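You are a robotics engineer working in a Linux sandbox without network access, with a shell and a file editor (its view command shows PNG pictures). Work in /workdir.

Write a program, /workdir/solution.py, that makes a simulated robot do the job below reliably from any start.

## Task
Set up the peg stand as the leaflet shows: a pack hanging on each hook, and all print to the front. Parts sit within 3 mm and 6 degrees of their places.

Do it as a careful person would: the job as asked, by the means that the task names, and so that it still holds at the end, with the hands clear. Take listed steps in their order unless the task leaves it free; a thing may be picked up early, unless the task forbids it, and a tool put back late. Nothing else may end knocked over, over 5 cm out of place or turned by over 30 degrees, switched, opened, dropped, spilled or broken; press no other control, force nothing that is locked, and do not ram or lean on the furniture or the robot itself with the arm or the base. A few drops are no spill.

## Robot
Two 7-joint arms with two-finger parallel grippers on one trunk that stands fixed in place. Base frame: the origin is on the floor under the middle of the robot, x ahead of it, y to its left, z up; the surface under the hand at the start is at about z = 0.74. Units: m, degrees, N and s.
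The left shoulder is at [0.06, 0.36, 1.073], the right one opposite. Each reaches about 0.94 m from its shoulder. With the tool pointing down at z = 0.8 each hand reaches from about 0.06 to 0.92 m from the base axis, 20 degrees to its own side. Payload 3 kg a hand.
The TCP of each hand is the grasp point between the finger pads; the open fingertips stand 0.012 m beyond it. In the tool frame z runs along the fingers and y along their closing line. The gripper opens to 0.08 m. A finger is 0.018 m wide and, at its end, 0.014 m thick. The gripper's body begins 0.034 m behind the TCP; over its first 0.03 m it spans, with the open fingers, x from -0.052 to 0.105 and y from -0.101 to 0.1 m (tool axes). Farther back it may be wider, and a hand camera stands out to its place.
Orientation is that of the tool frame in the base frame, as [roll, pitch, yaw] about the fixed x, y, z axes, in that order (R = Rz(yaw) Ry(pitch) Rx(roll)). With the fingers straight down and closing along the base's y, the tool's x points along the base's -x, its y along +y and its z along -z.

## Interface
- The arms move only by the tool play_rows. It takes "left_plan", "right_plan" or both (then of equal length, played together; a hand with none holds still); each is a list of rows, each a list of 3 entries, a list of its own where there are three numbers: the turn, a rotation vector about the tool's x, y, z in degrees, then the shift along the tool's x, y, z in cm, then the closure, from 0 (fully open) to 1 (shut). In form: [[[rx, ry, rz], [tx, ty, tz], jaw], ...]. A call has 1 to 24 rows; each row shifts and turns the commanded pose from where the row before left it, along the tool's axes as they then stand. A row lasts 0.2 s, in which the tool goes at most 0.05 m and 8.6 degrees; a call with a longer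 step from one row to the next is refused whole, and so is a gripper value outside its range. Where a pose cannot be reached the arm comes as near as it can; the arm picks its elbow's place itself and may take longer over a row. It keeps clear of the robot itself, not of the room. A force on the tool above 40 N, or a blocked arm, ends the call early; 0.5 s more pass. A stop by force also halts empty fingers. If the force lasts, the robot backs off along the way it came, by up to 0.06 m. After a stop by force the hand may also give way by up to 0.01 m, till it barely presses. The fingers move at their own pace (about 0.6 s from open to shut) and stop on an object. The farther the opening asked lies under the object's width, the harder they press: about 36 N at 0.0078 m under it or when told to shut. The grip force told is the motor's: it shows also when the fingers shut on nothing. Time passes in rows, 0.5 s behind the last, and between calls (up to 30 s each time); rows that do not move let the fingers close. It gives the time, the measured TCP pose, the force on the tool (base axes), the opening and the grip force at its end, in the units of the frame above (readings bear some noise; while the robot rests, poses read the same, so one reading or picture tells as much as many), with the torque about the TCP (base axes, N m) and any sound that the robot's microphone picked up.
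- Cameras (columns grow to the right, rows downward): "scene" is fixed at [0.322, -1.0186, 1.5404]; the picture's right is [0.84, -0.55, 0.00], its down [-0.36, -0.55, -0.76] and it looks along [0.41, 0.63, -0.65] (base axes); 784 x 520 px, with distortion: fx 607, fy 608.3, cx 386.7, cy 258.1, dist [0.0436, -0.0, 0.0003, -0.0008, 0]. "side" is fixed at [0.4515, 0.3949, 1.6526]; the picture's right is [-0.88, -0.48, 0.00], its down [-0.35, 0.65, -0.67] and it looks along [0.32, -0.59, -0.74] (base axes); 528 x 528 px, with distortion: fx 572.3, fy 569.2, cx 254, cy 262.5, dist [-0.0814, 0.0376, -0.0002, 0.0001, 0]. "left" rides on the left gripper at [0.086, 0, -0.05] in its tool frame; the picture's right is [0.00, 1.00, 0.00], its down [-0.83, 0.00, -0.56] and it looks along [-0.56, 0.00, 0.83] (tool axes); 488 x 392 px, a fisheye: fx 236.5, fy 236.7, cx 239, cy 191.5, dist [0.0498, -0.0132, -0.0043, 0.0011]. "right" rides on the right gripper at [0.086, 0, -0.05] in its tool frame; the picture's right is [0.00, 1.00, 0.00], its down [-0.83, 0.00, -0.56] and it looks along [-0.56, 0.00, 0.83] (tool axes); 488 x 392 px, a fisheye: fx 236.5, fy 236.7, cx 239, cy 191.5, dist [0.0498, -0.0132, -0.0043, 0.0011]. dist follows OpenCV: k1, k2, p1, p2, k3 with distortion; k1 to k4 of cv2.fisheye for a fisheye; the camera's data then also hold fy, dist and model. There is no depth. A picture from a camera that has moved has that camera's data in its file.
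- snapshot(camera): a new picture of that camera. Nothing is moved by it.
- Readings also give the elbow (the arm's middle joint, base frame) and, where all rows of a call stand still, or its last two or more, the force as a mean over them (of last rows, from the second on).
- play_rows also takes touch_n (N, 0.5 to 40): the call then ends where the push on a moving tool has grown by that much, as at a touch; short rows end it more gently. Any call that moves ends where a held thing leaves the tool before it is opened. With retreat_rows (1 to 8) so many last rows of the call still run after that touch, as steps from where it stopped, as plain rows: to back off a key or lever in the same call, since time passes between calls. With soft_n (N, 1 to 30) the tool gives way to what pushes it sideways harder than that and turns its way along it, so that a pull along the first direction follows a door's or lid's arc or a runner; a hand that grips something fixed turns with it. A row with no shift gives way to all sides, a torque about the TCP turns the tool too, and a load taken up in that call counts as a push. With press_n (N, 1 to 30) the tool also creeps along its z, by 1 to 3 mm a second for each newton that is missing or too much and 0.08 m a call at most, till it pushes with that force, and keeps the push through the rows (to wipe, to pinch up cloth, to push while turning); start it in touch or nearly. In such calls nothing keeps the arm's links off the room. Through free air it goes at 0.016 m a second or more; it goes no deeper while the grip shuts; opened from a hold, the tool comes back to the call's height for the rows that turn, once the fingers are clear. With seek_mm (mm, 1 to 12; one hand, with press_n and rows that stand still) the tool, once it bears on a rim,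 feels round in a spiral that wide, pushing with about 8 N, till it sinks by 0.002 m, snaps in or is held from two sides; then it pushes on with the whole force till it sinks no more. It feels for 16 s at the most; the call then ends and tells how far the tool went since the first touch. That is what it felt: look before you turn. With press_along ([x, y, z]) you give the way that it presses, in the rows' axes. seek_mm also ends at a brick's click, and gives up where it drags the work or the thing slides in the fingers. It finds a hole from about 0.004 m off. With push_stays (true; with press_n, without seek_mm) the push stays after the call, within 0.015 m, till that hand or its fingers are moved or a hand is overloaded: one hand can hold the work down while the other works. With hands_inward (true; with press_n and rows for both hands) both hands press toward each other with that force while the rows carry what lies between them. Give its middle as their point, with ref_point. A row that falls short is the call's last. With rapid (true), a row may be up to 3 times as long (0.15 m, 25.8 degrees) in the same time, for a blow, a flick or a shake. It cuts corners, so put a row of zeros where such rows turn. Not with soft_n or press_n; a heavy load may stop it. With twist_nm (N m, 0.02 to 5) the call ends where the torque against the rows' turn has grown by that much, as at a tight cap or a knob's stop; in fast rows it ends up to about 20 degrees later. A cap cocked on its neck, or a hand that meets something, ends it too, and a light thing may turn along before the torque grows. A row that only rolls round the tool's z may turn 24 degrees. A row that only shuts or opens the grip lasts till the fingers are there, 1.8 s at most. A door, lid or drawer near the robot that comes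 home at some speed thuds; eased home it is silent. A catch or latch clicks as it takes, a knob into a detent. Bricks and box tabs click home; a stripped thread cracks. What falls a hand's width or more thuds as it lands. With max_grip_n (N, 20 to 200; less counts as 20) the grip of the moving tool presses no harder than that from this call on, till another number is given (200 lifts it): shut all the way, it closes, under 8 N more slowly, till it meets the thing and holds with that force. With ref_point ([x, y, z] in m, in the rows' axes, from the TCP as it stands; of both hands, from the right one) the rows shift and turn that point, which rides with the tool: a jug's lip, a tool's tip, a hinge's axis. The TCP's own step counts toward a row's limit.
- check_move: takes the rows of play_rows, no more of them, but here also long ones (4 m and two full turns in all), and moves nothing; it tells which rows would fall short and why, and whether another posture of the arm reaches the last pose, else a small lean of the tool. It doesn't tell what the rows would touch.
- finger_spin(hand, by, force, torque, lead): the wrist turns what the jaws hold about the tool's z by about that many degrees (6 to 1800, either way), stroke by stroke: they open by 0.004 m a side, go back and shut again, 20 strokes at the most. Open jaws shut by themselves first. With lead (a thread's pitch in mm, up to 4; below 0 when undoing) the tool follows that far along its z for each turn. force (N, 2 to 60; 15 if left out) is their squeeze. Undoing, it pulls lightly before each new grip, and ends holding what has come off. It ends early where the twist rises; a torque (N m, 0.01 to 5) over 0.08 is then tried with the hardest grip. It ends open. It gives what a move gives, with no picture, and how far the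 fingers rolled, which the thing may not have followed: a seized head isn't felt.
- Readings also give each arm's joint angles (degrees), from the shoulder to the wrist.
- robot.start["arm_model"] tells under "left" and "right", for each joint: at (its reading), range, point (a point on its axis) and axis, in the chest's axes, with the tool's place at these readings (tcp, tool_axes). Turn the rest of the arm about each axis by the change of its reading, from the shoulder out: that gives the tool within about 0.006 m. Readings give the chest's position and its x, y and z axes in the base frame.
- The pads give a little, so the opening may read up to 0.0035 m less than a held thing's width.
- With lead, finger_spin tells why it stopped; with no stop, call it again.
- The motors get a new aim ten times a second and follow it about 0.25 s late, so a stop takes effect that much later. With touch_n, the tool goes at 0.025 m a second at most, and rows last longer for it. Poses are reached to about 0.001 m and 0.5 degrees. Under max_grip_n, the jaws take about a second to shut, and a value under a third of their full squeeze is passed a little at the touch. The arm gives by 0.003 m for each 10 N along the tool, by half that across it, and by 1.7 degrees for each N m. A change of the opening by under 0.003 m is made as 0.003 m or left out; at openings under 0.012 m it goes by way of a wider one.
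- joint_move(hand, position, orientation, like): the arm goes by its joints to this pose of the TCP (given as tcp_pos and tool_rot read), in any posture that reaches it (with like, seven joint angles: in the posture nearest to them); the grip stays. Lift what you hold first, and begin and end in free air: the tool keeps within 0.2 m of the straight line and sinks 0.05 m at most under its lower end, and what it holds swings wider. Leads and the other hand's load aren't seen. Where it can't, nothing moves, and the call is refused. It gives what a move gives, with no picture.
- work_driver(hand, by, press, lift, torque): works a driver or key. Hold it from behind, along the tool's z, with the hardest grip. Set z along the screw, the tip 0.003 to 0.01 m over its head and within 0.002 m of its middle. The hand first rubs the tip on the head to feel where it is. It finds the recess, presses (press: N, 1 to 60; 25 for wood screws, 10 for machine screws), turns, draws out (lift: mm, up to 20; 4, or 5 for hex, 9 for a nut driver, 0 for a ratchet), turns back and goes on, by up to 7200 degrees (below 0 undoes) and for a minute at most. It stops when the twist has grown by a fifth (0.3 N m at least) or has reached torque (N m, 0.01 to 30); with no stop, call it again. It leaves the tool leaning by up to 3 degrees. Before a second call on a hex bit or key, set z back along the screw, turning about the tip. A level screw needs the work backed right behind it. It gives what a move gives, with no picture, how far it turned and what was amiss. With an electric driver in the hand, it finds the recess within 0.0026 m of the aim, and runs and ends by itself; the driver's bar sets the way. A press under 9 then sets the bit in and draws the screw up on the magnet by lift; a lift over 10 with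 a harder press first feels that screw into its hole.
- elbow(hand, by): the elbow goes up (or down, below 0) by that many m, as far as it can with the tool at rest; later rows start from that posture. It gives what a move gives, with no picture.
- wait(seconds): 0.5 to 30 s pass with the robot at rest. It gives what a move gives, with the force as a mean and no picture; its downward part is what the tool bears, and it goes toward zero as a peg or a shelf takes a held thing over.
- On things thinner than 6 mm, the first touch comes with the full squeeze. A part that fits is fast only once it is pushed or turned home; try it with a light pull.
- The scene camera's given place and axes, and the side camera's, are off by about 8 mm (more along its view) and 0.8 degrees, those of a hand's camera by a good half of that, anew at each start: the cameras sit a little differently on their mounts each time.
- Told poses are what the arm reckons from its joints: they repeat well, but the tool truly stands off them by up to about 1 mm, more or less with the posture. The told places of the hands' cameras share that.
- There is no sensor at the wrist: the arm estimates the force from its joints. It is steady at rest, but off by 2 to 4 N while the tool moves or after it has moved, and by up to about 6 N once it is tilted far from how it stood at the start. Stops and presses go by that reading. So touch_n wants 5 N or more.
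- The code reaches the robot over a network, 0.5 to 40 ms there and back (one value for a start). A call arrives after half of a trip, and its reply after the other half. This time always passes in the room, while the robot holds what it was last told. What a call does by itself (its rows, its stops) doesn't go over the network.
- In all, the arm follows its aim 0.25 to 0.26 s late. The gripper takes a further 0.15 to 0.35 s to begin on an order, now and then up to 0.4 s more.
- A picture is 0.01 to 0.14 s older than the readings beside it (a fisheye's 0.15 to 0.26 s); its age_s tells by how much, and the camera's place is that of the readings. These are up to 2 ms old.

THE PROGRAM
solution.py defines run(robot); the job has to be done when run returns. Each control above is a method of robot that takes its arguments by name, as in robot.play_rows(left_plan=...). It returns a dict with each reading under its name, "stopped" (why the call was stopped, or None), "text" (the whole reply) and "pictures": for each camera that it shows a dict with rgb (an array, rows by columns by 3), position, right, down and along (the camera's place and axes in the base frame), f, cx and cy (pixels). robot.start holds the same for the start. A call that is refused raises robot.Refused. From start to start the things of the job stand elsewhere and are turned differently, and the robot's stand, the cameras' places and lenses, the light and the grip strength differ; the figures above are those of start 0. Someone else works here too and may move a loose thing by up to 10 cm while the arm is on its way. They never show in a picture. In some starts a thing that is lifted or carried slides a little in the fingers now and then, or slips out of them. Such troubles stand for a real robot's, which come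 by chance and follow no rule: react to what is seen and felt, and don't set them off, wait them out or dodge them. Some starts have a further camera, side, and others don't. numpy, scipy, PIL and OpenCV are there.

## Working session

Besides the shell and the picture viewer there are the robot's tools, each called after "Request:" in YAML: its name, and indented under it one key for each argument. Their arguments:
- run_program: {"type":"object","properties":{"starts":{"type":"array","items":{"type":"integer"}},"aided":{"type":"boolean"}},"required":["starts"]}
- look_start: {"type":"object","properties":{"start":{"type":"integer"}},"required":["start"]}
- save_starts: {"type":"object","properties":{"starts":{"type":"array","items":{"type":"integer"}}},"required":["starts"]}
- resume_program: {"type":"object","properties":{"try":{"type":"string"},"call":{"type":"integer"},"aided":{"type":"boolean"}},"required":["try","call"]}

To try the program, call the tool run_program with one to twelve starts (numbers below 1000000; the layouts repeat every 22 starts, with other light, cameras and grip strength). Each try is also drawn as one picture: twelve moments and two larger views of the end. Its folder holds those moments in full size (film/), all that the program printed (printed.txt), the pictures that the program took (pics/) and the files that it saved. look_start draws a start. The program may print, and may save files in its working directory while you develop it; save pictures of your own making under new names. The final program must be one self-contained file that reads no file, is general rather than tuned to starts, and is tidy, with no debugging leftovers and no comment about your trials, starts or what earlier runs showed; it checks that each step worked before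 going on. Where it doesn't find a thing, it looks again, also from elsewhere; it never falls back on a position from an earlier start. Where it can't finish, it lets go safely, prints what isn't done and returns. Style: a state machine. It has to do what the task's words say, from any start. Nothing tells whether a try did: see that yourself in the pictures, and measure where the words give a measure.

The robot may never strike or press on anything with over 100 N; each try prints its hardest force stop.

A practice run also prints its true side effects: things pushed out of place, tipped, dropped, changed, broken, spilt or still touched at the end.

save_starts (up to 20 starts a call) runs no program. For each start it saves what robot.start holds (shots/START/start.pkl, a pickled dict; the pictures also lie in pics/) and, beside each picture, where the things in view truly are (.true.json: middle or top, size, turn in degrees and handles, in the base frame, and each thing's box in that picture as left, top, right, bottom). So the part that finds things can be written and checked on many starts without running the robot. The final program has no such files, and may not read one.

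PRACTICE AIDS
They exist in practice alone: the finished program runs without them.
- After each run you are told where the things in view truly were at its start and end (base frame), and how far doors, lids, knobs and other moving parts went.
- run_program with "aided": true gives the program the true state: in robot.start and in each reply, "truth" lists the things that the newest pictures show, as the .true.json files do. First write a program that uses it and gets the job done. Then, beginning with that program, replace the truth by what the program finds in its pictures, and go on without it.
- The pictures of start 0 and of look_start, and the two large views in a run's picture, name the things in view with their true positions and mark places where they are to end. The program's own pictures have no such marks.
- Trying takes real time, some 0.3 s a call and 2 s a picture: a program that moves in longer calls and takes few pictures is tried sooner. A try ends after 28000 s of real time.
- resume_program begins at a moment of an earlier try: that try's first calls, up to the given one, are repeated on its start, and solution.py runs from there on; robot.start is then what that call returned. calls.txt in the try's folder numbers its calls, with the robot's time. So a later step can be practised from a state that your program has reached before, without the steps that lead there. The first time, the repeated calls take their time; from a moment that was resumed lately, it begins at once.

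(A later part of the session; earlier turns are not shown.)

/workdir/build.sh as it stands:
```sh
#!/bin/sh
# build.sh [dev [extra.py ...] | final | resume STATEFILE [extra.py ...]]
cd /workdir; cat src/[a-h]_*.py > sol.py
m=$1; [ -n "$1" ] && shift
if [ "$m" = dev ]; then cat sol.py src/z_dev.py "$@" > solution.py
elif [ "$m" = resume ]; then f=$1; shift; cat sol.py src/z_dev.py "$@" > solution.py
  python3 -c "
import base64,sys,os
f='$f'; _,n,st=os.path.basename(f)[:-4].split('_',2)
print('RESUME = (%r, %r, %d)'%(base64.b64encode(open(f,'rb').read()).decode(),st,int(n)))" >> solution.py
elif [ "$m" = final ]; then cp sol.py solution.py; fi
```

```bash
cd /workdir && ./build.sh final && awk 'length>120' solution.py | head; wc -l solution.py; cp solution.py bak/final_h.py; diff bak/final_g.py solution.py; python -m pyflakes solution.py 2>&1 | head
```

```text
2514 solution.py
1007,1009c1007,1009
<     def wipe(self, offset, force):
<         """Slide the fingertips by a level offset while they press down."""
<         rows = self._rows([moved(self.aim, offset)], 0.004, corners=False)
---
>     def wipe(self, offsets, force):
>         """Slide the fingertips through level offsets from where they are, while they press down."""
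>         rows = self._rows(moved(self.aim, offsets), 0.004, corners=False)
1444,1445c1444,1445
< def presses(header):
<     """Shut hands that have their lowest fingertip corner on the face of the lying header."""
---
> def presses(header, sides):
>     """Shut hands that have their lowest fingertip corner on the lying header's face, so far from its middle."""
1450c1450
<             for y in (0, 45, -45, 90, -90) for z in (35, 15, 55)
---
>             for y in sides for z in (35, 15, 55)
1470a1471,1472
> TOW_POINT = 120
> WITHIN_REACH = 0.79
1739a1742,1744
>     def can_be_slid(self, thing):
>         return thing is self.scene.header and abs(thing.pose[2, 0]) > 0.8 and thing.middle[2] < TABLE_Z + 0.04
> 
1743c1748
<         if thing is not scene.header or upper_face[2] < 0.8 or thing.middle[2] > TABLE_Z + 0.04:
---
>         if not self.can_be_slid(thing):
1760c1765,1784
<         return self.takings(sites, presses(thing), scene.obstacles(thing))[:1]
---
>         return self.takings(sites, presses(thing, (0, 45, -45, 90, -90)), scene.obstacles(thing))[:1]
> 
>     def towing(self, thing):
>         """The step, as a route, that tows the lying header by one end: past what is in its way, then to the robot."""
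>         scene = self.scene
>         solids = Boxes.join(other.solid for other in scene.known(thing))
>         for side in (1, -1) if self.can_be_slid(thing) else ():
>             along = side * unit(thing.pose[:3, 1] * [1, 1, 0])
>             way = moved(thing.pose, np.arange(0, 0.25, 0.01)[:, None] * along)
>             fingertips = (way @ shift(0, side * TOW_POINT, HEADER_HEIGHT / 2))[:, :3, 3]
>             gaps = thing.shape.solid.at(way).clearance(solids)
>             is_free = (gaps > min(gaps[0], 0) - 3 * MM) & (scene.table.margin(fingertips) > 0.025)
>             count = np.cumprod(is_free).sum()
>             if count and fingertips[count - 1, 0] > WITHIN_REACH + 0.02:
>                 inward = np.linspace(0, WITHIN_REACH - fingertips[count - 1, 0], 4)[1:, None] * X
>                 site = Site("drag", [way[0], way[count - 1], *moved(way[count - 1], inward)], 0.0)
>                 steps = self.takings([site], presses(thing, [side * TOW_POINT]), scene.obstacles(thing))
>                 if steps:
>                     return steps[:1]
>         return None
2126c2150
<         arm, (start, *_, end) = step.arm, step.site.way
---
>         arm, start, later = step.arm, step.site.way[0], np.array(step.site.way[1:])
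2135,2136c2159,2160
<             arm.wipe(end[:3, 3] - start[:3, 3], DRAG_FORCE)
<             thing.pose = end
---
>             arm.wipe((later - start)[:, :3, 3], DRAG_FORCE)
>             thing.pose = later[-1]
2403c2427
<         steps = steps or self.planner.dragging(thing) or self.planner.shifting(thing)
---
>         steps = steps or self.planner.dragging(thing) or self.planner.shifting(thing) or self.planner.towing(thing)
python3.13: No module named pyflakes
```

Request:
run_program:
  starts: [222,223,224,225,226,227,228,229,230,231,232,233]
  aided: false

```text
start 222: the program ran to its end; ended at 787 s after 527 calls; force stops 0; side effects: none; picture: runs/056_start222/film.png
truly, at the start (base frame, m): display hook middle [0.68, 0.065, 0.785], turned -90.0 degrees; pack of hair pins middle [0.65, -0.561, 0.793], turned 9.0 degrees; display hook middle [0.68, 0.0, 0.785], turned -90.0 degrees; pack of hair ties middle [0.565, -0.737, 0.793], turned -123.0 degrees; display hook middle [0.68, -0.065, 0.785], turned -90.0 degrees; pack of hair clips middle [0.654, -0.625, 0.793], turned -23.0 degrees; header board middle [0.845, 0.03, 0.781], turned -90.0 degrees; peg stand frame middle [0.76, -0.3, 0.848], turned -90.0 degrees
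truly, at the end (base frame, m): display hook middle [0.77, -0.215, 0.899], turned -90.0 degrees; pack of hair pins middle [0.765, -0.215, 0.839], turned -90.0 degrees; display hook middle [0.77, -0.301, 0.899], turned -90.0 degrees; pack of hair ties middle [0.766, -0.301, 0.839], turned -90.0 degrees; display hook middle [0.77, -0.385, 0.899], turned -90.0 degrees; pack of hair clips middle [0.765, -0.385, 0.839], turned -90.0 degrees; header board middle [0.802, -0.3, 0.975], turned -90.0 degrees
PUT: the hook slipped out of the fingers
PICK: the hook slipped out of the fingers
PUT: the red pack slipped out of the fingers
The stand is set up.

start 223: the program ran to its end; ended at 543 s after 380 calls; force stops 0; side effects: none; picture: runs/056_start223/film.png
truly, at the start (base frame, m): display hook middle [0.68, 0.115, 0.785], turned -90.0 degrees; pack of hair pins middle [0.646, -0.611, 0.793], turned 96.0 degrees; display hook middle [0.68, 0.05, 0.785], turned -90.0 degrees; pack of hair ties middle [0.71, -0.507, 0.793], turned -129.0 degrees; display hook middle [0.68, -0.015, 0.785], turned -90.0 degrees; pack of hair clips middle [0.587, -0.475, 0.793], turned -23.0 degrees; header board middle [0.845, 0.08, 0.781], turned -90.0 degrees; peg stand frame middle [0.76, -0.25, 0.848], turned -90.0 degrees
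truly, at the end (base frame, m): display hook middle [0.77, -0.165, 0.899], turned -90.0 degrees; pack of hair pins middle [0.765, -0.165, 0.839], turned -90.0 degrees; display hook middle [0.77, -0.25, 0.899], turned -90.0 degrees; pack of hair ties middle [0.766, -0.251, 0.839], turned -90.0 degrees; display hook middle [0.77, -0.335, 0.899], turned -90.0 degrees; pack of hair clips middle [0.765, -0.335, 0.839], turned -90.0 degrees; header board middle [0.802, -0.25, 0.975], turned -90.0 degrees
The stand is set up.

start 224: the program ran to its end; ended at 636 s after 425 calls; force stops 0; side effects: none; picture: runs/056_start224/film.png
truly, at the start (base frame, m): display hook middle [0.68, 0.065, 0.785], turned -90.0 degrees; pack of hair pins middle [0.669, -0.555, 0.793], turned 117.0 degrees; display hook middle [0.68, 0.0, 0.785], turned -90.0 degrees; pack of hair ties middle [0.807, -0.551, 0.793], turned 17.0 degrees; display hook middle [0.68, -0.065, 0.785], turned -90.0 degrees; pack of hair clips middle [0.637, -0.329, 0.793], turned -2.0 degrees; header board middle [0.845, 0.03, 0.781], turned -90.0 degrees; peg stand frame middle [0.76, -0.3, 0.848], turned -90.0 degrees
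truly, at the end (base frame, m): display hook middle [0.77, -0.215, 0.899], turned -90.0 degrees; pack of hair pins middle [0.765, -0.215, 0.839], turned -90.0 degrees; display hook middle [0.77, -0.3, 0.899], turned -90.0 degrees; pack of hair ties middle [0.766, -0.3, 0.839], turned -90.0 degrees; display hook middle [0.77, -0.385, 0.899], turned -90.0 degrees; pack of hair clips middle [0.766, -0.385, 0.839], turned -90.0 degrees; header board middle [0.798, -0.3, 0.975], turned -90.0 degrees
PUT: the yellow pack slipped out of the fingers
The stand is set up.

start 225: the program ran to its end; ended at 140 s after 70 calls; force stops 0; side effects: none; picture: runs/056_start225/film.png
truly, at the start (base frame, m): display hook middle [0.68, 0.115, 0.785], turned -90.0 degrees; pack of hair pins middle [0.731, -0.783, 0.793], turned -157.0 degrees; display hook middle [0.68, 0.05, 0.785], turned -90.0 degrees; pack of hair ties middle [0.6, -0.489, 0.793], turned -150.0 degrees; display hook middle [0.68, -0.015, 0.785], turned -90.0 degrees; pack of hair clips middle [0.77, -0.531, 0.793], turned 116.0 degrees; header board middle [0.845, 0.08, 0.781], turned -90.0 degrees; peg stand frame middle [0.76, -0.25, 0.848], turned -90.0 degrees
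truly, at the end (base frame, m): display hook middle [0.68, 0.115, 0.785], turned -90.0 degrees; pack of hair pins middle [0.731, -0.783, 0.793], turned -157.0 degrees; display hook middle [0.68, 0.05, 0.785], turned -90.0 degrees; pack of hair ties middle [0.6, -0.489, 0.793], turned -150.0 degrees; display hook middle [0.889, -0.335, 0.748], turned -96.0 degrees; pack of hair clips middle [0.77, -0.531, 0.793], turned 116.0 degrees; header board middle [0.845, 0.08, 0.781], turned -90.0 degrees
PUT: the hook slipped out of the fingers
MAKE_ROOM: there is no way to put the hook in its place
MAKE_ROOM: there is no way to put the hook in its place
Not in place: hook, hook, hook, red pack, blue pack, yellow pack, header

start 226: the program ran to its end; ended at 1320 s after 850 calls; force stops 0; side effects: none; picture: runs/056_start226/film.png
truly, at the start (base frame, m): display hook middle [0.68, 0.115, 0.785], turned -90.0 degrees; pack of hair pins middle [0.787, -0.565, 0.793], turned -45.0 degrees; display hook middle [0.68, 0.05, 0.785], turned -90.0 degrees; pack of hair ties middle [0.773, -0.684, 0.793], turned -175.0 degrees; display hook middle [0.68, -0.015, 0.785], turned -90.0 degrees; pack of hair clips middle [0.611, -0.417, 0.793], turned -54.0 degrees; header board middle [0.845, 0.08, 0.781], turned -90.0 degrees; peg stand frame middle [0.76, -0.25, 0.848], turned -90.0 degrees
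truly, at the end (base frame, m): display hook middle [0.77, -0.25, 0.899], turned -90.0 degrees; pack of hair pins middle [0.764, -0.165, 0.839], turned -90.0 degrees; display hook middle [0.77, -0.165, 0.899], turned -90.0 degrees; pack of hair ties middle [0.764, -0.25, 0.839], turned -90.0 degrees; display hook middle [0.77, -0.335, 0.899], turned -90.0 degrees; pack of hair clips middle [0.765, -0.335, 0.839], turned -90.0 degrees; header board middle [0.8, -0.25, 0.975], turned -90.0 degrees
PUT: the hook slipped out of the fingers
PUT: the hook slipped out of the fingers
PICK: the hook has moved
PUT: the hook keeps moving in the hand
PICK: the hook slipped out of the fingers
PUT: the blue pack slipped out of the fingers
PUT: the blue pack slipped out of the fingers
PUT: the header slipped out of the fingers
The stand is set up.

start 227: the program ran to its end; ended at 560 s after 395 calls; force stops 0; side effects: none; picture: runs/056_start227/film.png
truly, at the start (base frame, m): display hook middle [0.68, 0.115, 0.785], turned -90.0 degrees; pack of hair pins middle [0.817, -0.567, 0.793], turned -58.0 degrees; display hook middle [0.68, 0.05, 0.785], turned -90.0 degrees; pack of hair ties middle [0.692, -0.638, 0.793], turned -70.0 degrees; display hook middle [0.68, -0.015, 0.785], turned -90.0 degrees; pack of hair clips middle [0.719, -0.525, 0.793], turned -113.0 degrees; header board middle [0.845, 0.08, 0.781], turned -90.0 degrees; peg stand frame middle [0.76, -0.25, 0.848], turned -90.0 degrees
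truly, at the end (base frame, m): display hook middle [0.77, -0.165, 0.899], turned -90.0 degrees; pack of hair pins middle [0.765, -0.165, 0.839], turned -90.0 degrees; display hook middle [0.77, -0.25, 0.899], turned -90.0 degrees; pack of hair ties middle [0.766, -0.249, 0.839], turned -90.0 degrees; display hook middle [0.77, -0.335, 0.899], turned -90.0 degrees; pack of hair clips middle [0.765, -0.335, 0.839], turned -90.0 degrees; header board middle [0.8, -0.25, 0.975], turned -90.0 degrees
The stand is set up.

start 228: the program ran to its end; ended at 594 s after 415 calls; force stops 0; side effects: none; picture: runs/056_start228/film.png
truly, at the start (base frame, m): display hook middle [0.68, 0.215, 0.785], turned -90.0 degrees; pack of hair pins middle [0.804, -0.52, 0.793], turned -131.0 degrees; display hook middle [0.68, 0.15, 0.785], turned -90.0 degrees; pack of hair ties middle [0.616, -0.091, 0.793], turned -146.0 degrees; display hook middle [0.68, 0.085, 0.785], turned -90.0 degrees; pack of hair clips middle [0.881, -0.31, 0.793], turned 105.0 degrees; header board middle [0.845, 0.18, 0.781], turned -90.0 degrees; peg stand frame middle [0.76, -0.15, 0.848], turned -90.0 degrees
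truly, at the end (base frame, m): display hook middle [0.77, -0.066, 0.899], turned -90.0 degrees; pack of hair pins middle [0.765, -0.066, 0.839], turned -90.0 degrees; display hook middle [0.77, -0.15, 0.899], turned -90.0 degrees; pack of hair ties middle [0.765, -0.15, 0.839], turned -90.0 degrees; display hook middle [0.77, -0.235, 0.899], turned -90.0 degrees; pack of hair clips middle [0.766, -0.235, 0.839], turned -90.0 degrees; header board middle [0.798, -0.15, 0.975], turned -90.0 degrees
The stand is set up.

start 229: the program ran to its end; ended at 870 s after 577 calls; force stops 0; side effects: none; picture: runs/056_start229/film.png
truly, at the start (base frame, m): display hook middle [0.68, 0.115, 0.785], turned -90.0 degrees; pack of hair pins middle [0.726, -0.688, 0.793], turned 149.0 degrees; display hook middle [0.68, 0.05, 0.785], turned -90.0 degrees; pack of hair ties middle [0.726, -0.481, 0.793], turned 107.0 degrees; display hook middle [0.68, -0.015, 0.785], turned -90.0 degrees; pack of hair clips middle [0.651, -0.611, 0.793], turned -151.0 degrees; header board middle [0.845, 0.08, 0.781], turned -90.0 degrees; peg stand frame middle [0.76, -0.25, 0.848], turned -90.0 degrees
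truly, at the end (base frame, m): display hook middle [0.77, -0.25, 0.899], turned -90.0 degrees; pack of hair pins middle [0.766, -0.165, 0.839], turned -90.0 degrees; display hook middle [0.77, -0.335, 0.899], turned -90.0 degrees; pack of hair ties middle [0.765, -0.25, 0.839], turned -90.0 degrees; display hook middle [0.77, -0.165, 0.899], turned -90.0 degrees; pack of hair clips middle [0.765, -0.335, 0.839], turned -90.0 degrees; header board middle [0.8, -0.25, 0.975], turned -90.0 degrees
PUT: the hook slipped out of the fingers
PICK: the hook slipped out of the fingers
PUT: the blue pack slipped out of the fingers
The stand is set up.

start 230: the program ran to its end; ended at 567 s after 382 calls; force stops 0; side effects: none; picture: runs/056_start230/film.png
truly, at the start (base frame, m): display hook middle [0.68, 0.115, 0.785], turned -90.0 degrees; pack of hair pins middle [0.632, -0.496, 0.793], turned -39.0 degrees; display hook middle [0.68, 0.05, 0.785], turned -90.0 degrees; pack of hair ties middle [0.564, -0.216, 0.793], turned 95.0 degrees; display hook middle [0.68, -0.015, 0.785], turned -90.0 degrees; pack of hair clips middle [0.579, -0.423, 0.793], turned -3.0 degrees; header board middle [0.845, 0.08, 0.781], turned -90.0 degrees; peg stand frame middle [0.76, -0.25, 0.848], turned -90.0 degrees
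truly, at the end (base frame, m): display hook middle [0.77, -0.165, 0.899], turned -90.0 degrees; pack of hair pins middle [0.765, -0.165, 0.839], turned -90.0 degrees; display hook middle [0.77, -0.25, 0.899], turned -90.0 degrees; pack of hair ties middle [0.765, -0.249, 0.839], turned -90.0 degrees; display hook middle [0.77, -0.335, 0.899], turned -90.0 degrees; pack of hair clips middle [0.765, -0.335, 0.839], turned -90.0 degrees; header board middle [0.802, -0.25, 0.975], turned -90.0 degrees
The stand is set up.

start 231: the program ran to its end; ended at 626 s after 426 calls; force stops 0; side effects: none; picture: runs/056_start231/film.png
truly, at the start (base frame, m): display hook middle [0.68, 0.115, 0.785], turned -90.0 degrees; pack of hair pins middle [0.736, -0.46, 0.793], turned 40.0 degrees; display hook middle [0.68, 0.05, 0.785], turned -90.0 degrees; pack of hair ties middle [0.716, -0.715, 0.793], turned -17.0 degrees; display hook middle [0.68, -0.015, 0.785], turned -90.0 degrees; pack of hair clips middle [0.81, -0.527, 0.793], turned -163.0 degrees; header board middle [0.845, 0.08, 0.781], turned -90.0 degrees; peg stand frame middle [0.76, -0.25, 0.848], turned -90.0 degrees
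truly, at the end (base frame, m): display hook middle [0.77, -0.165, 0.899], turned -90.0 degrees; pack of hair pins middle [0.764, -0.165, 0.839], turned -90.0 degrees; display hook middle [0.77, -0.25, 0.899], turned -90.0 degrees; pack of hair ties middle [0.765, -0.251, 0.839], turned -90.0 degrees; display hook middle [0.77, -0.335, 0.899], turned -90.0 degrees; pack of hair clips middle [0.764, -0.335, 0.839], turned -90.0 degrees; header board middle [0.8, -0.25, 0.975], turned -90.0 degrees
PUT: the blue pack slipped out of the fingers
The stand is set up.

start 232: the program ran to its end; ended at 560 s after 396 calls; force stops 0; side effects: none; picture: runs/056_start232/film.png
truly, at the start (base frame, m): display hook middle [0.73, 0.115, 0.785], turned -90.0 degrees; pack of hair pins middle [0.791, -0.532, 0.793], turned 144.0 degrees; display hook middle [0.73, 0.05, 0.785], turned -90.0 degrees; pack of hair ties middle [0.608, -0.57, 0.793], turned 163.0 degrees; display hook middle [0.73, -0.015, 0.785], turned -90.0 degrees; pack of hair clips middle [0.667, -0.464, 0.793], turned 28.0 degrees; header board middle [0.895, 0.08, 0.781], turned -90.0 degrees; peg stand frame middle [0.81, -0.25, 0.848], turned -90.0 degrees
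truly, at the end (base frame, m): display hook middle [0.82, -0.165, 0.899], turned -90.0 degrees; pack of hair pins middle [0.816, -0.165, 0.839], turned -90.0 degrees; display hook middle [0.82, -0.25, 0.899], turned -90.0 degrees; pack of hair ties middle [0.815, -0.25, 0.839], turned -90.0 degrees; display hook middle [0.82, -0.335, 0.899], turned -90.0 degrees; pack of hair clips middle [0.815, -0.335, 0.839], turned -90.0 degrees; header board middle [0.85, -0.25, 0.975], turned -90.0 degrees
HAND_OVER: the header has slid in the fingers
The stand is set up.

start 233: the program ran to its end; ended at 554 s after 383 calls; force stops 0; side effects: none; picture: runs/056_start233/film.png
truly, at the start (base frame, m): display hook middle [0.68, 0.165, 0.785], turned -90.0 degrees; pack of hair pins middle [0.811, -0.478, 0.793], turned 90.0 degrees; display hook middle [0.68, 0.1, 0.785], turned -90.0 degrees; pack of hair ties middle [0.62, -0.14, 0.793], turned 62.0 degrees; display hook middle [0.68, 0.035, 0.785], turned -90.0 degrees; pack of hair clips middle [0.652, -0.55, 0.793], turned 1.0 degrees; header board middle [0.845, 0.13, 0.781], turned -90.0 degrees; peg stand frame middle [0.76, -0.2, 0.848], turned -90.0 degrees
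truly, at the end (base frame, m): display hook middle [0.77, -0.115, 0.899], turned -90.0 degrees; pack of hair pins middle [0.766, -0.115, 0.839], turned -90.0 degrees; display hook middle [0.77, -0.199, 0.899], turned -90.0 degrees; pack of hair ties middle [0.765, -0.2, 0.839], turned -90.0 degrees; display hook middle [0.77, -0.285, 0.899], turned -90.0 degrees; pack of hair clips middle [0.765, -0.285, 0.839], turned -90.0 degrees; header board middle [0.8, -0.2, 0.975], turned -90.0 degrees
The stand is set up.
```

View /workdir/runs/056_start225/film.png

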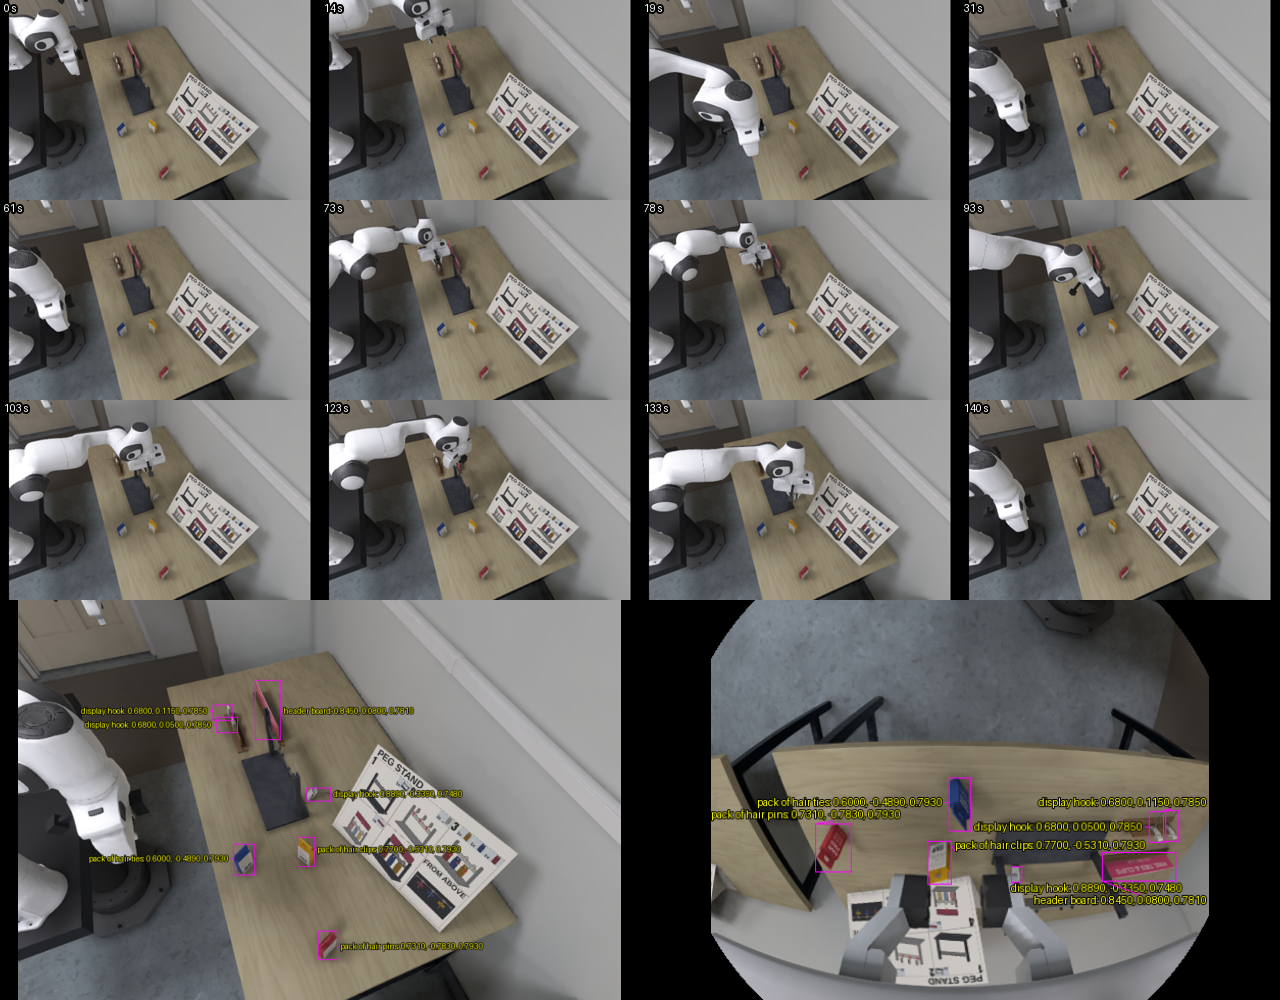

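```bash
cd /workdir && cat runs/056_start225/printed.txt; tail -32 runs/056_start225/calls.txt | cut -c1-160; ls runs/056_start225/pics | tail -30; wc -l src/*.py
```

```text
PUT: the hook slipped out of the fingers
MAKE_ROOM: there is no way to put the hook in its place
MAKE_ROOM: there is no way to put the hook in its place
Not in place: hook, hook, hook, red pack, blue pack, yellow pack, header
39 75.6 s play_rows
40 76.3 s play_rows
41 76.4 s snapshot
42 77.8 s play_rows
43 79.3 s play_rows
44 82.0 s play_rows
45 86.0 s play_rows
46 87.7 s play_rows
47 89.4 s play_rows
48 92.6 s play_rows
49 93.3 s play_rows
50 93.4 s snapshot
51 97.2 s play_rows
52 97.9 s play_rows
53 98.0 s snapshot
54 103.4 s play_rows
55 106.7 s play_rows
56 107.5 s play_rows
57 107.5 s snapshot
58 116.5 s play_rows
59 117.2 s play_rows
60 117.2 s snapshot
61 122.2 s play_rows
62 123.0 s play_rows
63 123.0 s snapshot
64 126.7 s play_rows
65 127.5 s play_rows
66 127.5 s snapshot
67 132.9 s play_rows
68 133.6 s play_rows
69 133.6 s snapshot
70 139.9 s play_rows
016_right.json
016_right.png
019_right.json
019_right.png
024_left.json
024_left.png
028_left.json
028_left.png
033_left.json
033_left.png
041_right.json
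041_right.png
046_right.json
046_right.png
050_right.json
050_right.png
062_right.json
062_right.png
066_right.json
066_right.png
071_right.json
071_right.png
075_right.json
075_right.png
079_right.json
079_right.png
082_right.json
082_right.png
086_right.json
086_right.png
   156 src/a_geometry.py
   200 src/b_shapes.py
   415 src/c_vision.py
   276 src/d_arm.py
   281 src/e_scene.py
   592 src/f_planner.py
   385 src/g_skills.py
   209 src/h_main.py
    80 src/x_base.py
    11 src/x_fresh.py
     9 src/x_fresh2.py
    34 src/x_inject.py
    25 src/x_survey.py
    42 src/x_t1.py
    34 src/x_t2.py
    52 src/x_t3.py
    20 src/x_t4.py
    12 src/x_t5.py
   152 src/z_dev.py
  2985 total
```

```bash
cd /workdir && sed -n 1,330p src/f_planner.py
```

```text
# ---------------------------------------------------------------- grasps

class Grasp(namedtuple("Grasp", "pose width opening cost rough", defaults=[False])):
    """The hand in the thing's axes, the thing's width there, and the jaws' opening before and after."""

    @property
    def least_width(self):
        """Jaws that shut further than this have lost the thing."""
        return 0.5 * MM if self.rough else max(0.3 * self.width, self.width - 12 * MM)


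def towards_hand(axis, degrees):
    """The direction in which a hand lies that is turned about its closing axis: from above, or else from the front."""
    return turn(axis * degrees * DEG) @ (-X if axis is Z else Z)


def grasps_of(shape, closing, width, opening, spots, cost=0.0):
    """Grasps that close along an axis, from (TCP in mm, turn of the hand about that axis)."""
    pad = np.array(list(itertools.product(np.linspace(-8, 8, 9), (-1, 1), np.linspace(-9, 11.5, 11))))
    found = []
    for (place, angle), roll in itertools.product(spots, (1, -1)):
        way = -towards_hand(closing, angle)
        hand = pose(np.column_stack([np.cross(roll * closing, way), roll * closing, way]), np.array(place) * MM)
        touching = shape.blocks.contain(transform(hand, pad * [1, width / 2 - 0.3, 1] * MM)).mean()
        if touching > 0.04 and hand_boxes((width + 3) * MM).at(hand).clearance(shape.solid)[0] > 0.3 * MM:
            found.append(Grasp(hand, width * MM, opening * MM, cost + 1.2 * ramp(touching, 0.35, 0.04)))
    return found


def leaning(x, y, z, degrees, back, axis):
    """A spot for grasps_of whose TCP lies so many mm short of the point x, y, z."""
    return np.array([x, y, z]) + back * towards_hand(axis, degrees), degrees


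def cornered(height, degrees, axis):
    """A spot for grasps_of that puts the fingers' lowest corner at this height on the z axis."""
    corner = turn(axis * degrees * DEG) @ (FINGERTIP * Z - FINGER_HALF * np.sign(degrees) * np.cross(axis, Z))
    return height * Z + corner, degrees


def hook_grasps():
    tilts = (0, 10, -10, 20, -20, 30, -30, 40, -40, 50, -50, 60, -60)
    all_round = np.arange(-180, 180, 22.5)
    by_tab = [cornered(7, tilt, X) for tilt in tilts]
    by_half_tab = [(place + np.sign(tilt) * aside * -Y, tilt)
                   for place, tilt in by_tab if abs(tilt) > 25 for aside in (4, 8)]
    off_its_back = [(cornered(height, tilt, Y)[0] - ahead * X, tilt)
                    for height in (4.5, 9.5) for tilt, ahead in ((-60, 3), (-68, 1))]
    return (grasps_of(HOOK, Y, 20, 34, [cornered(8.8, tilt, Y) for tilt in tilts] + off_its_back)
            + grasps_of(HOOK, X, 6.6, 22, by_tab + by_half_tab)
            + grasps_of(HOOK, Y, 20, 32, [leaning(0, 0, z, tilt, back, Y) for z, back in ((-10, 7), (-10, 12), (10, 9))
                                          for tilt in [*all_round, -142, -150] if abs(tilt) > 30], 0.3)
            + grasps_of(HOOK, X, 14.6, 26, [leaning(0, 0, -6, tilt, back, X) for back in (7, 14)
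                                            for tilt in all_round if 30 < abs(tilt) < 160], 0.3)
            + grasps_of(HOOK, Z, 49.5, 61, [leaning(-3, 0, -5, side * tilt, back, Z) for back in (7, 11)
                                            for side in (1, -1) for tilt in (38, 45, 52, 60)], 1.5))


def pack_grasps(shape):
    broad = [leaning(x * np.sign(tilt), 0, z, tilt, 7, Y)
             for tilt in (0, 7, -7, 15, -15, -22, 30, -30, -38, 45, -45, 60, -60, 75, -75)
             for x, z in ((3, 75), (0, 73), (3, 60), (3, 42))]
    broad += [leaning(x * np.sign(tilt), 0, z, tilt, 7, Y) for tilt in (90, -90, 112, -112, 135, -135, 155, -155)
              for x, z in ((3, 65), (3, 42), (8, 42), (3, 16))]
    narrow = [leaning(0, -y * np.sign(tilt), z, tilt, 7, X)
              for tilt in (0, 22, -22, 45, -45, 65, -65, 90, -90, 115, -115, 140, -140)
              for y, z in ((0, 70), (10, 62), (10, 42), (10, 18)) if z > 20 or abs(tilt) > 80]
    off_the_bar = [leaning(x, 0, 75, -22, 7, Y) for x in (-8, -11.5)]
    return (grasps_of(shape, Y, 45.2, 61, broad) + grasps_of(shape, X, 19.4, 36, narrow, 0.1)
            + grasps_of(shape, Y, 45.2, 61, off_the_bar, 2))


def header_grasps():
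    top = [((0, y, HEADER_HEIGHT - 6 + max(abs(tilt) - 22, 0) / 5), tilt)
           for y in (0, 25, -25, 50, -50, -70, 126, -126) for tilt in (0, 12, -12, 22, -22, 32, -32, 42, -42, 50)]
    ends = [((0, side * 130, 35), -side * tilt) for side in (1, -1) for tilt in (60, 90, 120)]
    bottom = [((0, y, 6), 180 + tilt) for y in (100, -100) for tilt in (0, 30, -30)]
    flat, shallow = ([((side * height, y, 35), 90 + 90 * side) for side in (1, -1) for y in (75, -75, 105, -105)]
                     for height in (10.6, 11.5))
    pinches = grasps_of(HEADER, X, 4, 30, top) + grasps_of(HEADER, X, 4, 30, ends + bottom, 0.5)
    faces_middle = [grasp.pose[1, 0] * grasp.pose[1, 3] > -0.05 for grasp in pinches]
    return ([grasp._replace(cost=grasp.cost + 8 * abs(grasp.pose[1, 3]) + (not seen))
             for grasp, seen in zip(pinches, faces_middle)]
            + grasps_of(HEADER, Z, HEADER_HEIGHT, 80, flat) + grasps_of(HEADER, Z, HEADER_HEIGHT, 80, shallow, 1))


def rough_grasps(thing):
    """Pinches of whatever part is in reach. They fix nothing of the thing's pose, and only serve to shift it."""
    points = transform(thing.pose, np.concatenate([thing.shape.points[::3], thing.shape.edge_points[::3]]))
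    spots = [points[0]]
    for _ in range(24):
        spots.append(points[length(points[:, None] - spots).min(1).argmax()])
    turns = np.array([tool((0, 0, 0), yaw, tilt) for yaw in range(0, 360, 15)
                      for tilt in (-65, -55, -45, -30, -15, 0, 15, 26, 34, 44, 55, 65, 74)])
    hands = np.concatenate([moved(turns, spot - 4 * MM * turns[:, :3, 2]) for spot in spots])
    tips = hands[:, 2, 3] + (FINGERTIP * hands[:, 2, 2] - FINGER_HALF * abs(hands[:, 2, 0])) * MM
    hands[:, 2, 3] += np.maximum(max(thing.solid.lowest(), TABLE_Z) + 2 * MM - tips, 0)
    found = []
    for hand in hands:
        x, y, z = transform(inverse(hand), points).T / MM
        pinched = (abs(x) < FINGER_HALF) & (abs(z - 1) < FINGERTIP - 1)
        if pinched.any():
            low, high = y[pinched].min(), y[pinched].max()
            margin = np.minimum(FINGER_HALF - abs(x), FINGERTIP - z)
            hold = min(margin[pinched & (y < low + 1.5)].max(), margin[pinched & (y > high - 1.5)].max())
            hand = hand @ shift(0, (low + high) / 2, 0)
            opening = min(15 * math.ceil((high - low + 16) / 15), 80)
            cost = 3 * ramp(hold, 7, 2) + 20 * length(hand[:3, 3] - thing.middle)
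            if hold > 2 and high - low < 72:
                found.append(Grasp(inverse(thing.pose) @ hand, (high - low) * MM, opening * MM, cost, rough=True))
    return found


def presses(header, sides):
    """Shut hands that have their lowest fingertip corner on the lying header's face, so far from its middle."""
    turns = np.array([tool((0, 0, 0), yaw, tilt) for yaw in range(0, 360, 30) for tilt in (-45, -30, -15, 0, 15)])
    corners = (FINGERTIP * turns[:, :3, 2] - FINGER_HALF * np.sign(turns[:, 2, :1].round(3)) * turns[:, :3, 0]) * MM
    face = 2 * np.sign(header.pose[2, 0])
    return [Grasp(inverse(header.pose) @ hand, 0, 0, abs(y) / 50 + abs(z - 35) / 30)
            for y in sides for z in (35, 15, 55)
            for hand in moved(turns, (header.pose @ shift(face, y, z))[:3, 3] - corners)]


def leant(hands, lean):
    """Hand poses turned about their own TCP."""
    return pose(lean @ hands[..., :3, :3], hands[..., :3, 3])


# ---------------------------------------------------------------- planning

# way: the thing's poses from where it rests to where it is free; lean: how far the hand is askew to it
Site = namedtuple("Site", "kind way cost lean", defaults=[np.eye(3)])
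Step = namedtuple("Step", "site arm grasp")

STAND_OFF = 0.06
LIFT = 42
SAFE_HEIGHT = TABLE_Z + 0.14
REGRASP_COST = 3.0
HOPELESS = 10
STEEPEST = 77
TOW_POINT = 120
WITHIN_REACH = 0.79


def crowding(gap, wanted, least):
    return np.where(gap > least, ramp(gap, wanted, 0) ** 2 + 5 * ramp(gap, least + 4 * MM, least) ** 2, np.inf)


def lifted(frame, *heights):
    return [frame] + [moved(frame, Z * height * MM) for height in heights]


def threading(hanging, depth=PACK_AHEAD):
    """A pack's poses from hanging that far in front of the bar, along the prong and over its tip."""
    rise = HANG_HEIGHT - HOLE_MIDDLE
    return [hanging] + [hanging @ shift(depth - ahead, 0, rise + up)
                        for ahead, up in ((depth, 0), (max(depth, 54), 0), (PRONG_REACH, 2.9), (PRONG_REACH + 14, 2.9))]


def stations(way, count):
    """So many poses at even distances along a way."""
    places = np.array(way)[:, :3, 3]
    gone = np.r_[0, np.cumsum(length(np.diff(places, axis=0)))]
    even = np.column_stack([np.interp(np.linspace(0, gone[-1], count), gone, column) for column in places.T])
    return moved(way[0], even - places[0])


class Planner:
    """Chooses grasps, places to change them, paths and places to look from."""

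    def __init__(self, scene, arms):
        self.scene, self.arms = scene, arms
        self.grasps = {HOOK: hook_grasps(), HEADER: header_grasps()}
        self.grasps.update(dict.fromkeys(PACKS.values(), pack_grasps(PACKS["red"])))
        self.shunned, self.tight_spots, self.planned_stops = [], [], {}
        self.random = np.random.default_rng(0)

    # ---- sites

    def way_out(self, thing):
        """The thing's poses till it is free: off its prong, out from under the bar, or just up."""
        frame, slot = self.scene.frame.pose, self.scene.hanging_slot(thing)
        if slot is not None:
            hole = shift(0, 0, HOLE_MIDDLE)
            depth = -(inverse(frame) @ thing.pose @ hole)[0, 3] / MM
            holes = np.array(threading(self.scene.pack_place(slot) @ shift(PACK_AHEAD - depth, 0, 0), depth)) @ hole
            return [thing.pose] + list(moved(thing.pose, (holes[1:] - thing.pose @ hole)[:, :3, 3]))
        corners = transform(inverse(frame) @ thing.pose, thing.shape.corners)
        if not UNDER_BAR.contain(corners).any():
            return lifted(thing.pose, LIFT)
        ahead = corners[:, 0].max() + (PRONG_REACH + 15) * MM
        way = lifted(thing.pose, 5)
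        return way + lifted(moved(way[1], -ahead * frame[:3, 0]), LIFT / 2)

    def goals(self, thing, slot):
        scene = self.scene
        if thing in scene.hooks:
            return [Site("bar", lifted(scene.hook_place(slot), LIFT + 6), 0.0)]
        if thing in scene.packs and not scene.hook_in(slot):
            return self.set_downs(thing, thing.shape.rests[:1])
        if thing in scene.packs:
            return [Site("prong", threading(scene.pack_place(slot)), 0.0)]
        return [Site("posts", lifted(scene.header_place() @ about(Y, -pitch), 22, 38), 0.4 * pitch)
                for pitch in (0, 1, 2)]

    def origins(self, thing):
        """Where the thing is now. A hand that is short of reach or room may take it a little askew."""
        way = self.way_out(thing)
        if thing is self.scene.header:
            leans = [(thing.pose[:3, 1], angle) for angle in (3, 6, 9, 11, 13, 15) if thing.pose[2, 2] > 0.9]
        else:
            leans = [(axis, 9) for axis in (X, Y) if thing.middle[2] < TABLE_Z + 0.06 and thing in self.scene.packs]
        return [Site("origin", way, 0.0)] + [Site("origin", way, 0.25 * angle, turn(side * axis * angle * DEG))
                                             for axis, angle in leans for side in (1, -1)]

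    def free_spots(self, thing, count):
        """Roomy spots on the table, near the thing and the robot, and not near each other."""
        spots = self.scene.table.layers(np.zeros(1))[0, ::5, ::5].reshape(-1, 3)
        spots = spots[self.scene.table.margin(spots) > 0.085]
        solids = Boxes.join(other.solid for other in self.scene.known(thing))
        room = length(np.maximum(abs(solids.local(spots + 0.04 * Z)) - solids.halves[:, None], 0)).min(0)
        stretch = np.min([length(spots - arm.kinematics.shoulder) for arm in self.arms], axis=0)
        cost = (3 * ramp(room, 0.13, 0.03) + 2 * ramp(stretch, 0.66, 0.85) + 1.5 * length(spots - thing.middle)
                + ramp(self.scene.table.margin(spots), 0.14, 0.085) / 2
                + sum(4 * ramp(length(spots - spot), 0.32, 0.15) for spot in self.tight_spots))
        chosen = []
        for k in np.argsort(cost):
            if len(chosen) < count and all(length(spots[k] - spot) > 0.1 for spot, _ in chosen):
                chosen.append((spots[k], cost[k]))
        return chosen

    def set_downs(self, thing, rests, count=3):
        """Free places to put the thing down. Those of its last route stay on offer, so that the route is kept to."""
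        scene, sites = self.scene, list(self.planned_stops.get(thing, ()))
        for spot, cost in self.free_spots(thing, count):
            sites += [Site("table", lifted(place, LIFT), cost / 2)
                      for place in resting_poses(thing.shape, [spot], rests=rests, step=30)]
        if thing in scene.hooks and scene.rack.pose is not None:
            sites += [Site("rack", lifted(place, LIFT), 0.5) for place in scene.rack_places((-1, 0, 1))]
        solids = Boxes.join(other.solid for other in scene.known(thing) if other is not scene.rack)
        return [site for site in sites if thing.shape.solid.at(site.way[0]).clearance(solids)[0] > 0.015]

    def lay_downs(self, arm):
        """Free places on the table for the held thing, tilted as it is now, where it can well be taken again."""
        thing = arm.held
        height = thing.middle[2] - self.moving_parts(arm).at(arm.pose).lowest() + 2 * MM
        turns = about(Z, np.arange(0, 360, 45)) @ moved(thing.pose, -thing.middle)
        sites = [Site("table", lifted(place, LIFT), cost) for spot, cost in self.free_spots(thing, 5)
                 for place in moved(turns, spot + height * Z)]
        costs = self.costs_as_held(arm, sites) + self.retaking(thing, sites) + self.random.random(len(sites))
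        costs += [2 * (angle_between(site.way[0], thing.pose) < 30) for site in sites]
        return [sites[k] for k in np.argsort(costs)[:5] if np.isfinite(costs[k])]

    def hand_overs(self, thing, upright):
        """Poses in the air over the table's near edge, between the arms."""
        near = self.scene.table.layers(np.zeros(1))[0, 0, 0, 0]
        tilts = np.concatenate([about(Y, np.arange(0, 360, 45)), about(X, [45, 90, -45, -90])])
        turns = about(Z, [0]) if upright else np.concatenate([about(Z, yaw) @ tilts for yaw in (0, 90, 180, 270)])
        places = [(near + x, y, TABLE_Z + z) for x, y, z in ((0.12, 0.03, 0.12), (0.12, 0.1, 0.2), (0.1, 0.0, 0.3))]
        poses = centred(thing.shape, turns, places)
        roomy = thing.shape.solid.at(poses).clearance(self.scene.obstacles(thing)) > 0.025
        return [Site("hand-over", [frame], 3 * (frame[2, 3] - TABLE_Z) + 0.5 * (1 - frame[2, 2]))
                for frame in poses[roomy]]

    # ---- costs

    def costs(self, arm, sites, grasps, obstacles):
        """For each site and grasp what speaks against it; infinite where it can't be done."""
        grips = np.array([grasp.pose for grasp in grasps])
        count = 9 if len(sites[0].way) > 3 else 3
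        ways = np.array([stations(site.way, count) for site in sites])
        leans = np.array([site.lean for site in sites])
        hands = leant(ways[:, None] @ grips[None, :, None], leans[:, None, None]).reshape(-1, count, 4, 4)
        hands = np.concatenate([hands, backed(hands[:, :1], STAND_OFF / 2), backed(hands[:, :1], STAND_OFF)], 1)
        openings = np.tile([grasp.opening for grasp in grasps], len(sites))
        tilt = np.arccos(np.clip(-hands[:, 0, 2, 2], -1, 1)) / DEG
        eye_height = (hands[:, 0] @ arm.camera.told_mount)[:, 2, 3]
        poor_sight = 6 * (0.1 + hands[:, 0, 2, 3] - eye_height) + 4 * ramp(eye_height - TABLE_Z, 0.022, 0.005)
        cost = np.where(arm.kinematics.may_reach(hands).all(1) & (tilt < STEEPEST),
                        0.3 * (tilt / 45) ** 2 + ramp(tilt, 60, STEEPEST) + poor_sight, np.inf)
        for opening in set(openings):
            for part, wanted, least, weight in ((finger_boxes(opening), 0.006, 0.5 * MM, 0.4),
                                                (HAND_BODY, 0.02, -2 * MM, 1.2)):
                live = np.nonzero(np.isfinite(cost) & (openings == opening))[0]
                gap = part.at(hands[live].reshape(-1, 4, 4)).clearance(obstacles, wanted)
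                cost[live] += weight * crowding(gap.reshape(-1, count + 2).min(1), wanted, least)
        for k in (0, count - 1, -1):
            live = np.nonzero(np.isfinite(cost))[0]
            if len(live):
                joints, strain = arm.kinematics.solve(hands[live, k])
                gap = arm.kinematics.limbs(joints).clearance(obstacles)
                cost[live] += (strain + crowding(gap, 0.015, -4 * MM)) * (1 if k == 0 else 0.25)
        for shy_arm, hand in self.shunned:
            if shy_arm is arm:
                cost += 2 * (length(hands[:, 0, :3, 3] - hand[:3, 3]) < 0.02) * (angle_between(hands[:, 0], hand) < 18)
        return cost.reshape(len(sites), -1) + np.array([site.cost for site in sites])[:, None]

    def costs_as_held(self, arm, sites):
        """What speaks against putting the held thing at each site, as it now sits in the hand."""
        grasp = arm.grasp._replace(pose=inverse(arm.grip))
        return self.costs(arm, sites, [grasp], self.scene.obstacles(arm.held))[:, 0]

    def retaking(self, thing, sites):
        """For each site how hard it would be to take the thing from there."""
        obstacles = self.scene.obstacles(thing)
        costs = np.hstack([self.costs(arm, sites, self.grasps[thing.shape], obstacles) for arm in self.arms])
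        return np.minimum(np.sort(costs)[:, :3], HOPELESS).mean(1)

    def shun(self, thing, step):
        """Make the hand poses of a step dearer, so that another way is tried the next time."""
        if step.site.kind in ("origin", "hand-over", "drag"):
            self.shunned.append((step.arm, leant(step.site.way[0] @ step.grasp.pose, step.site.lean)))
        if step.site.kind != "origin" and thing.carrier:
            self.shunned.append((thing.carrier, thing.carrier.carrying(step.site.way[0])))

    @staticmethod
    def hands_clash(grasp, grasps):
        """Which grasps of the second hand would come too near a first hand with this grasp."""
        first = Boxes.join(hand_boxes(grasp.opening).at(backed(grasp.pose, back)) for back in (0, 0.03))
        poses = np.array([hand_boxes(other.opening).at(backed(other.pose, back)).poses
                          for other in grasps for back in (0, 0.03)])
        gap = Boxes(poses, hand_boxes(0).halves).clearance(first).reshape(-1, 2).min(1)
        return np.where(gap > 0.005, ramp(gap, 0.03, 0), np.inf)

    @staticmethod
    def arms_clash(giver, hand, hands):
        """What it costs that the forearms come near each other, for each of these poses of the second hand."""
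        forearms = []
```

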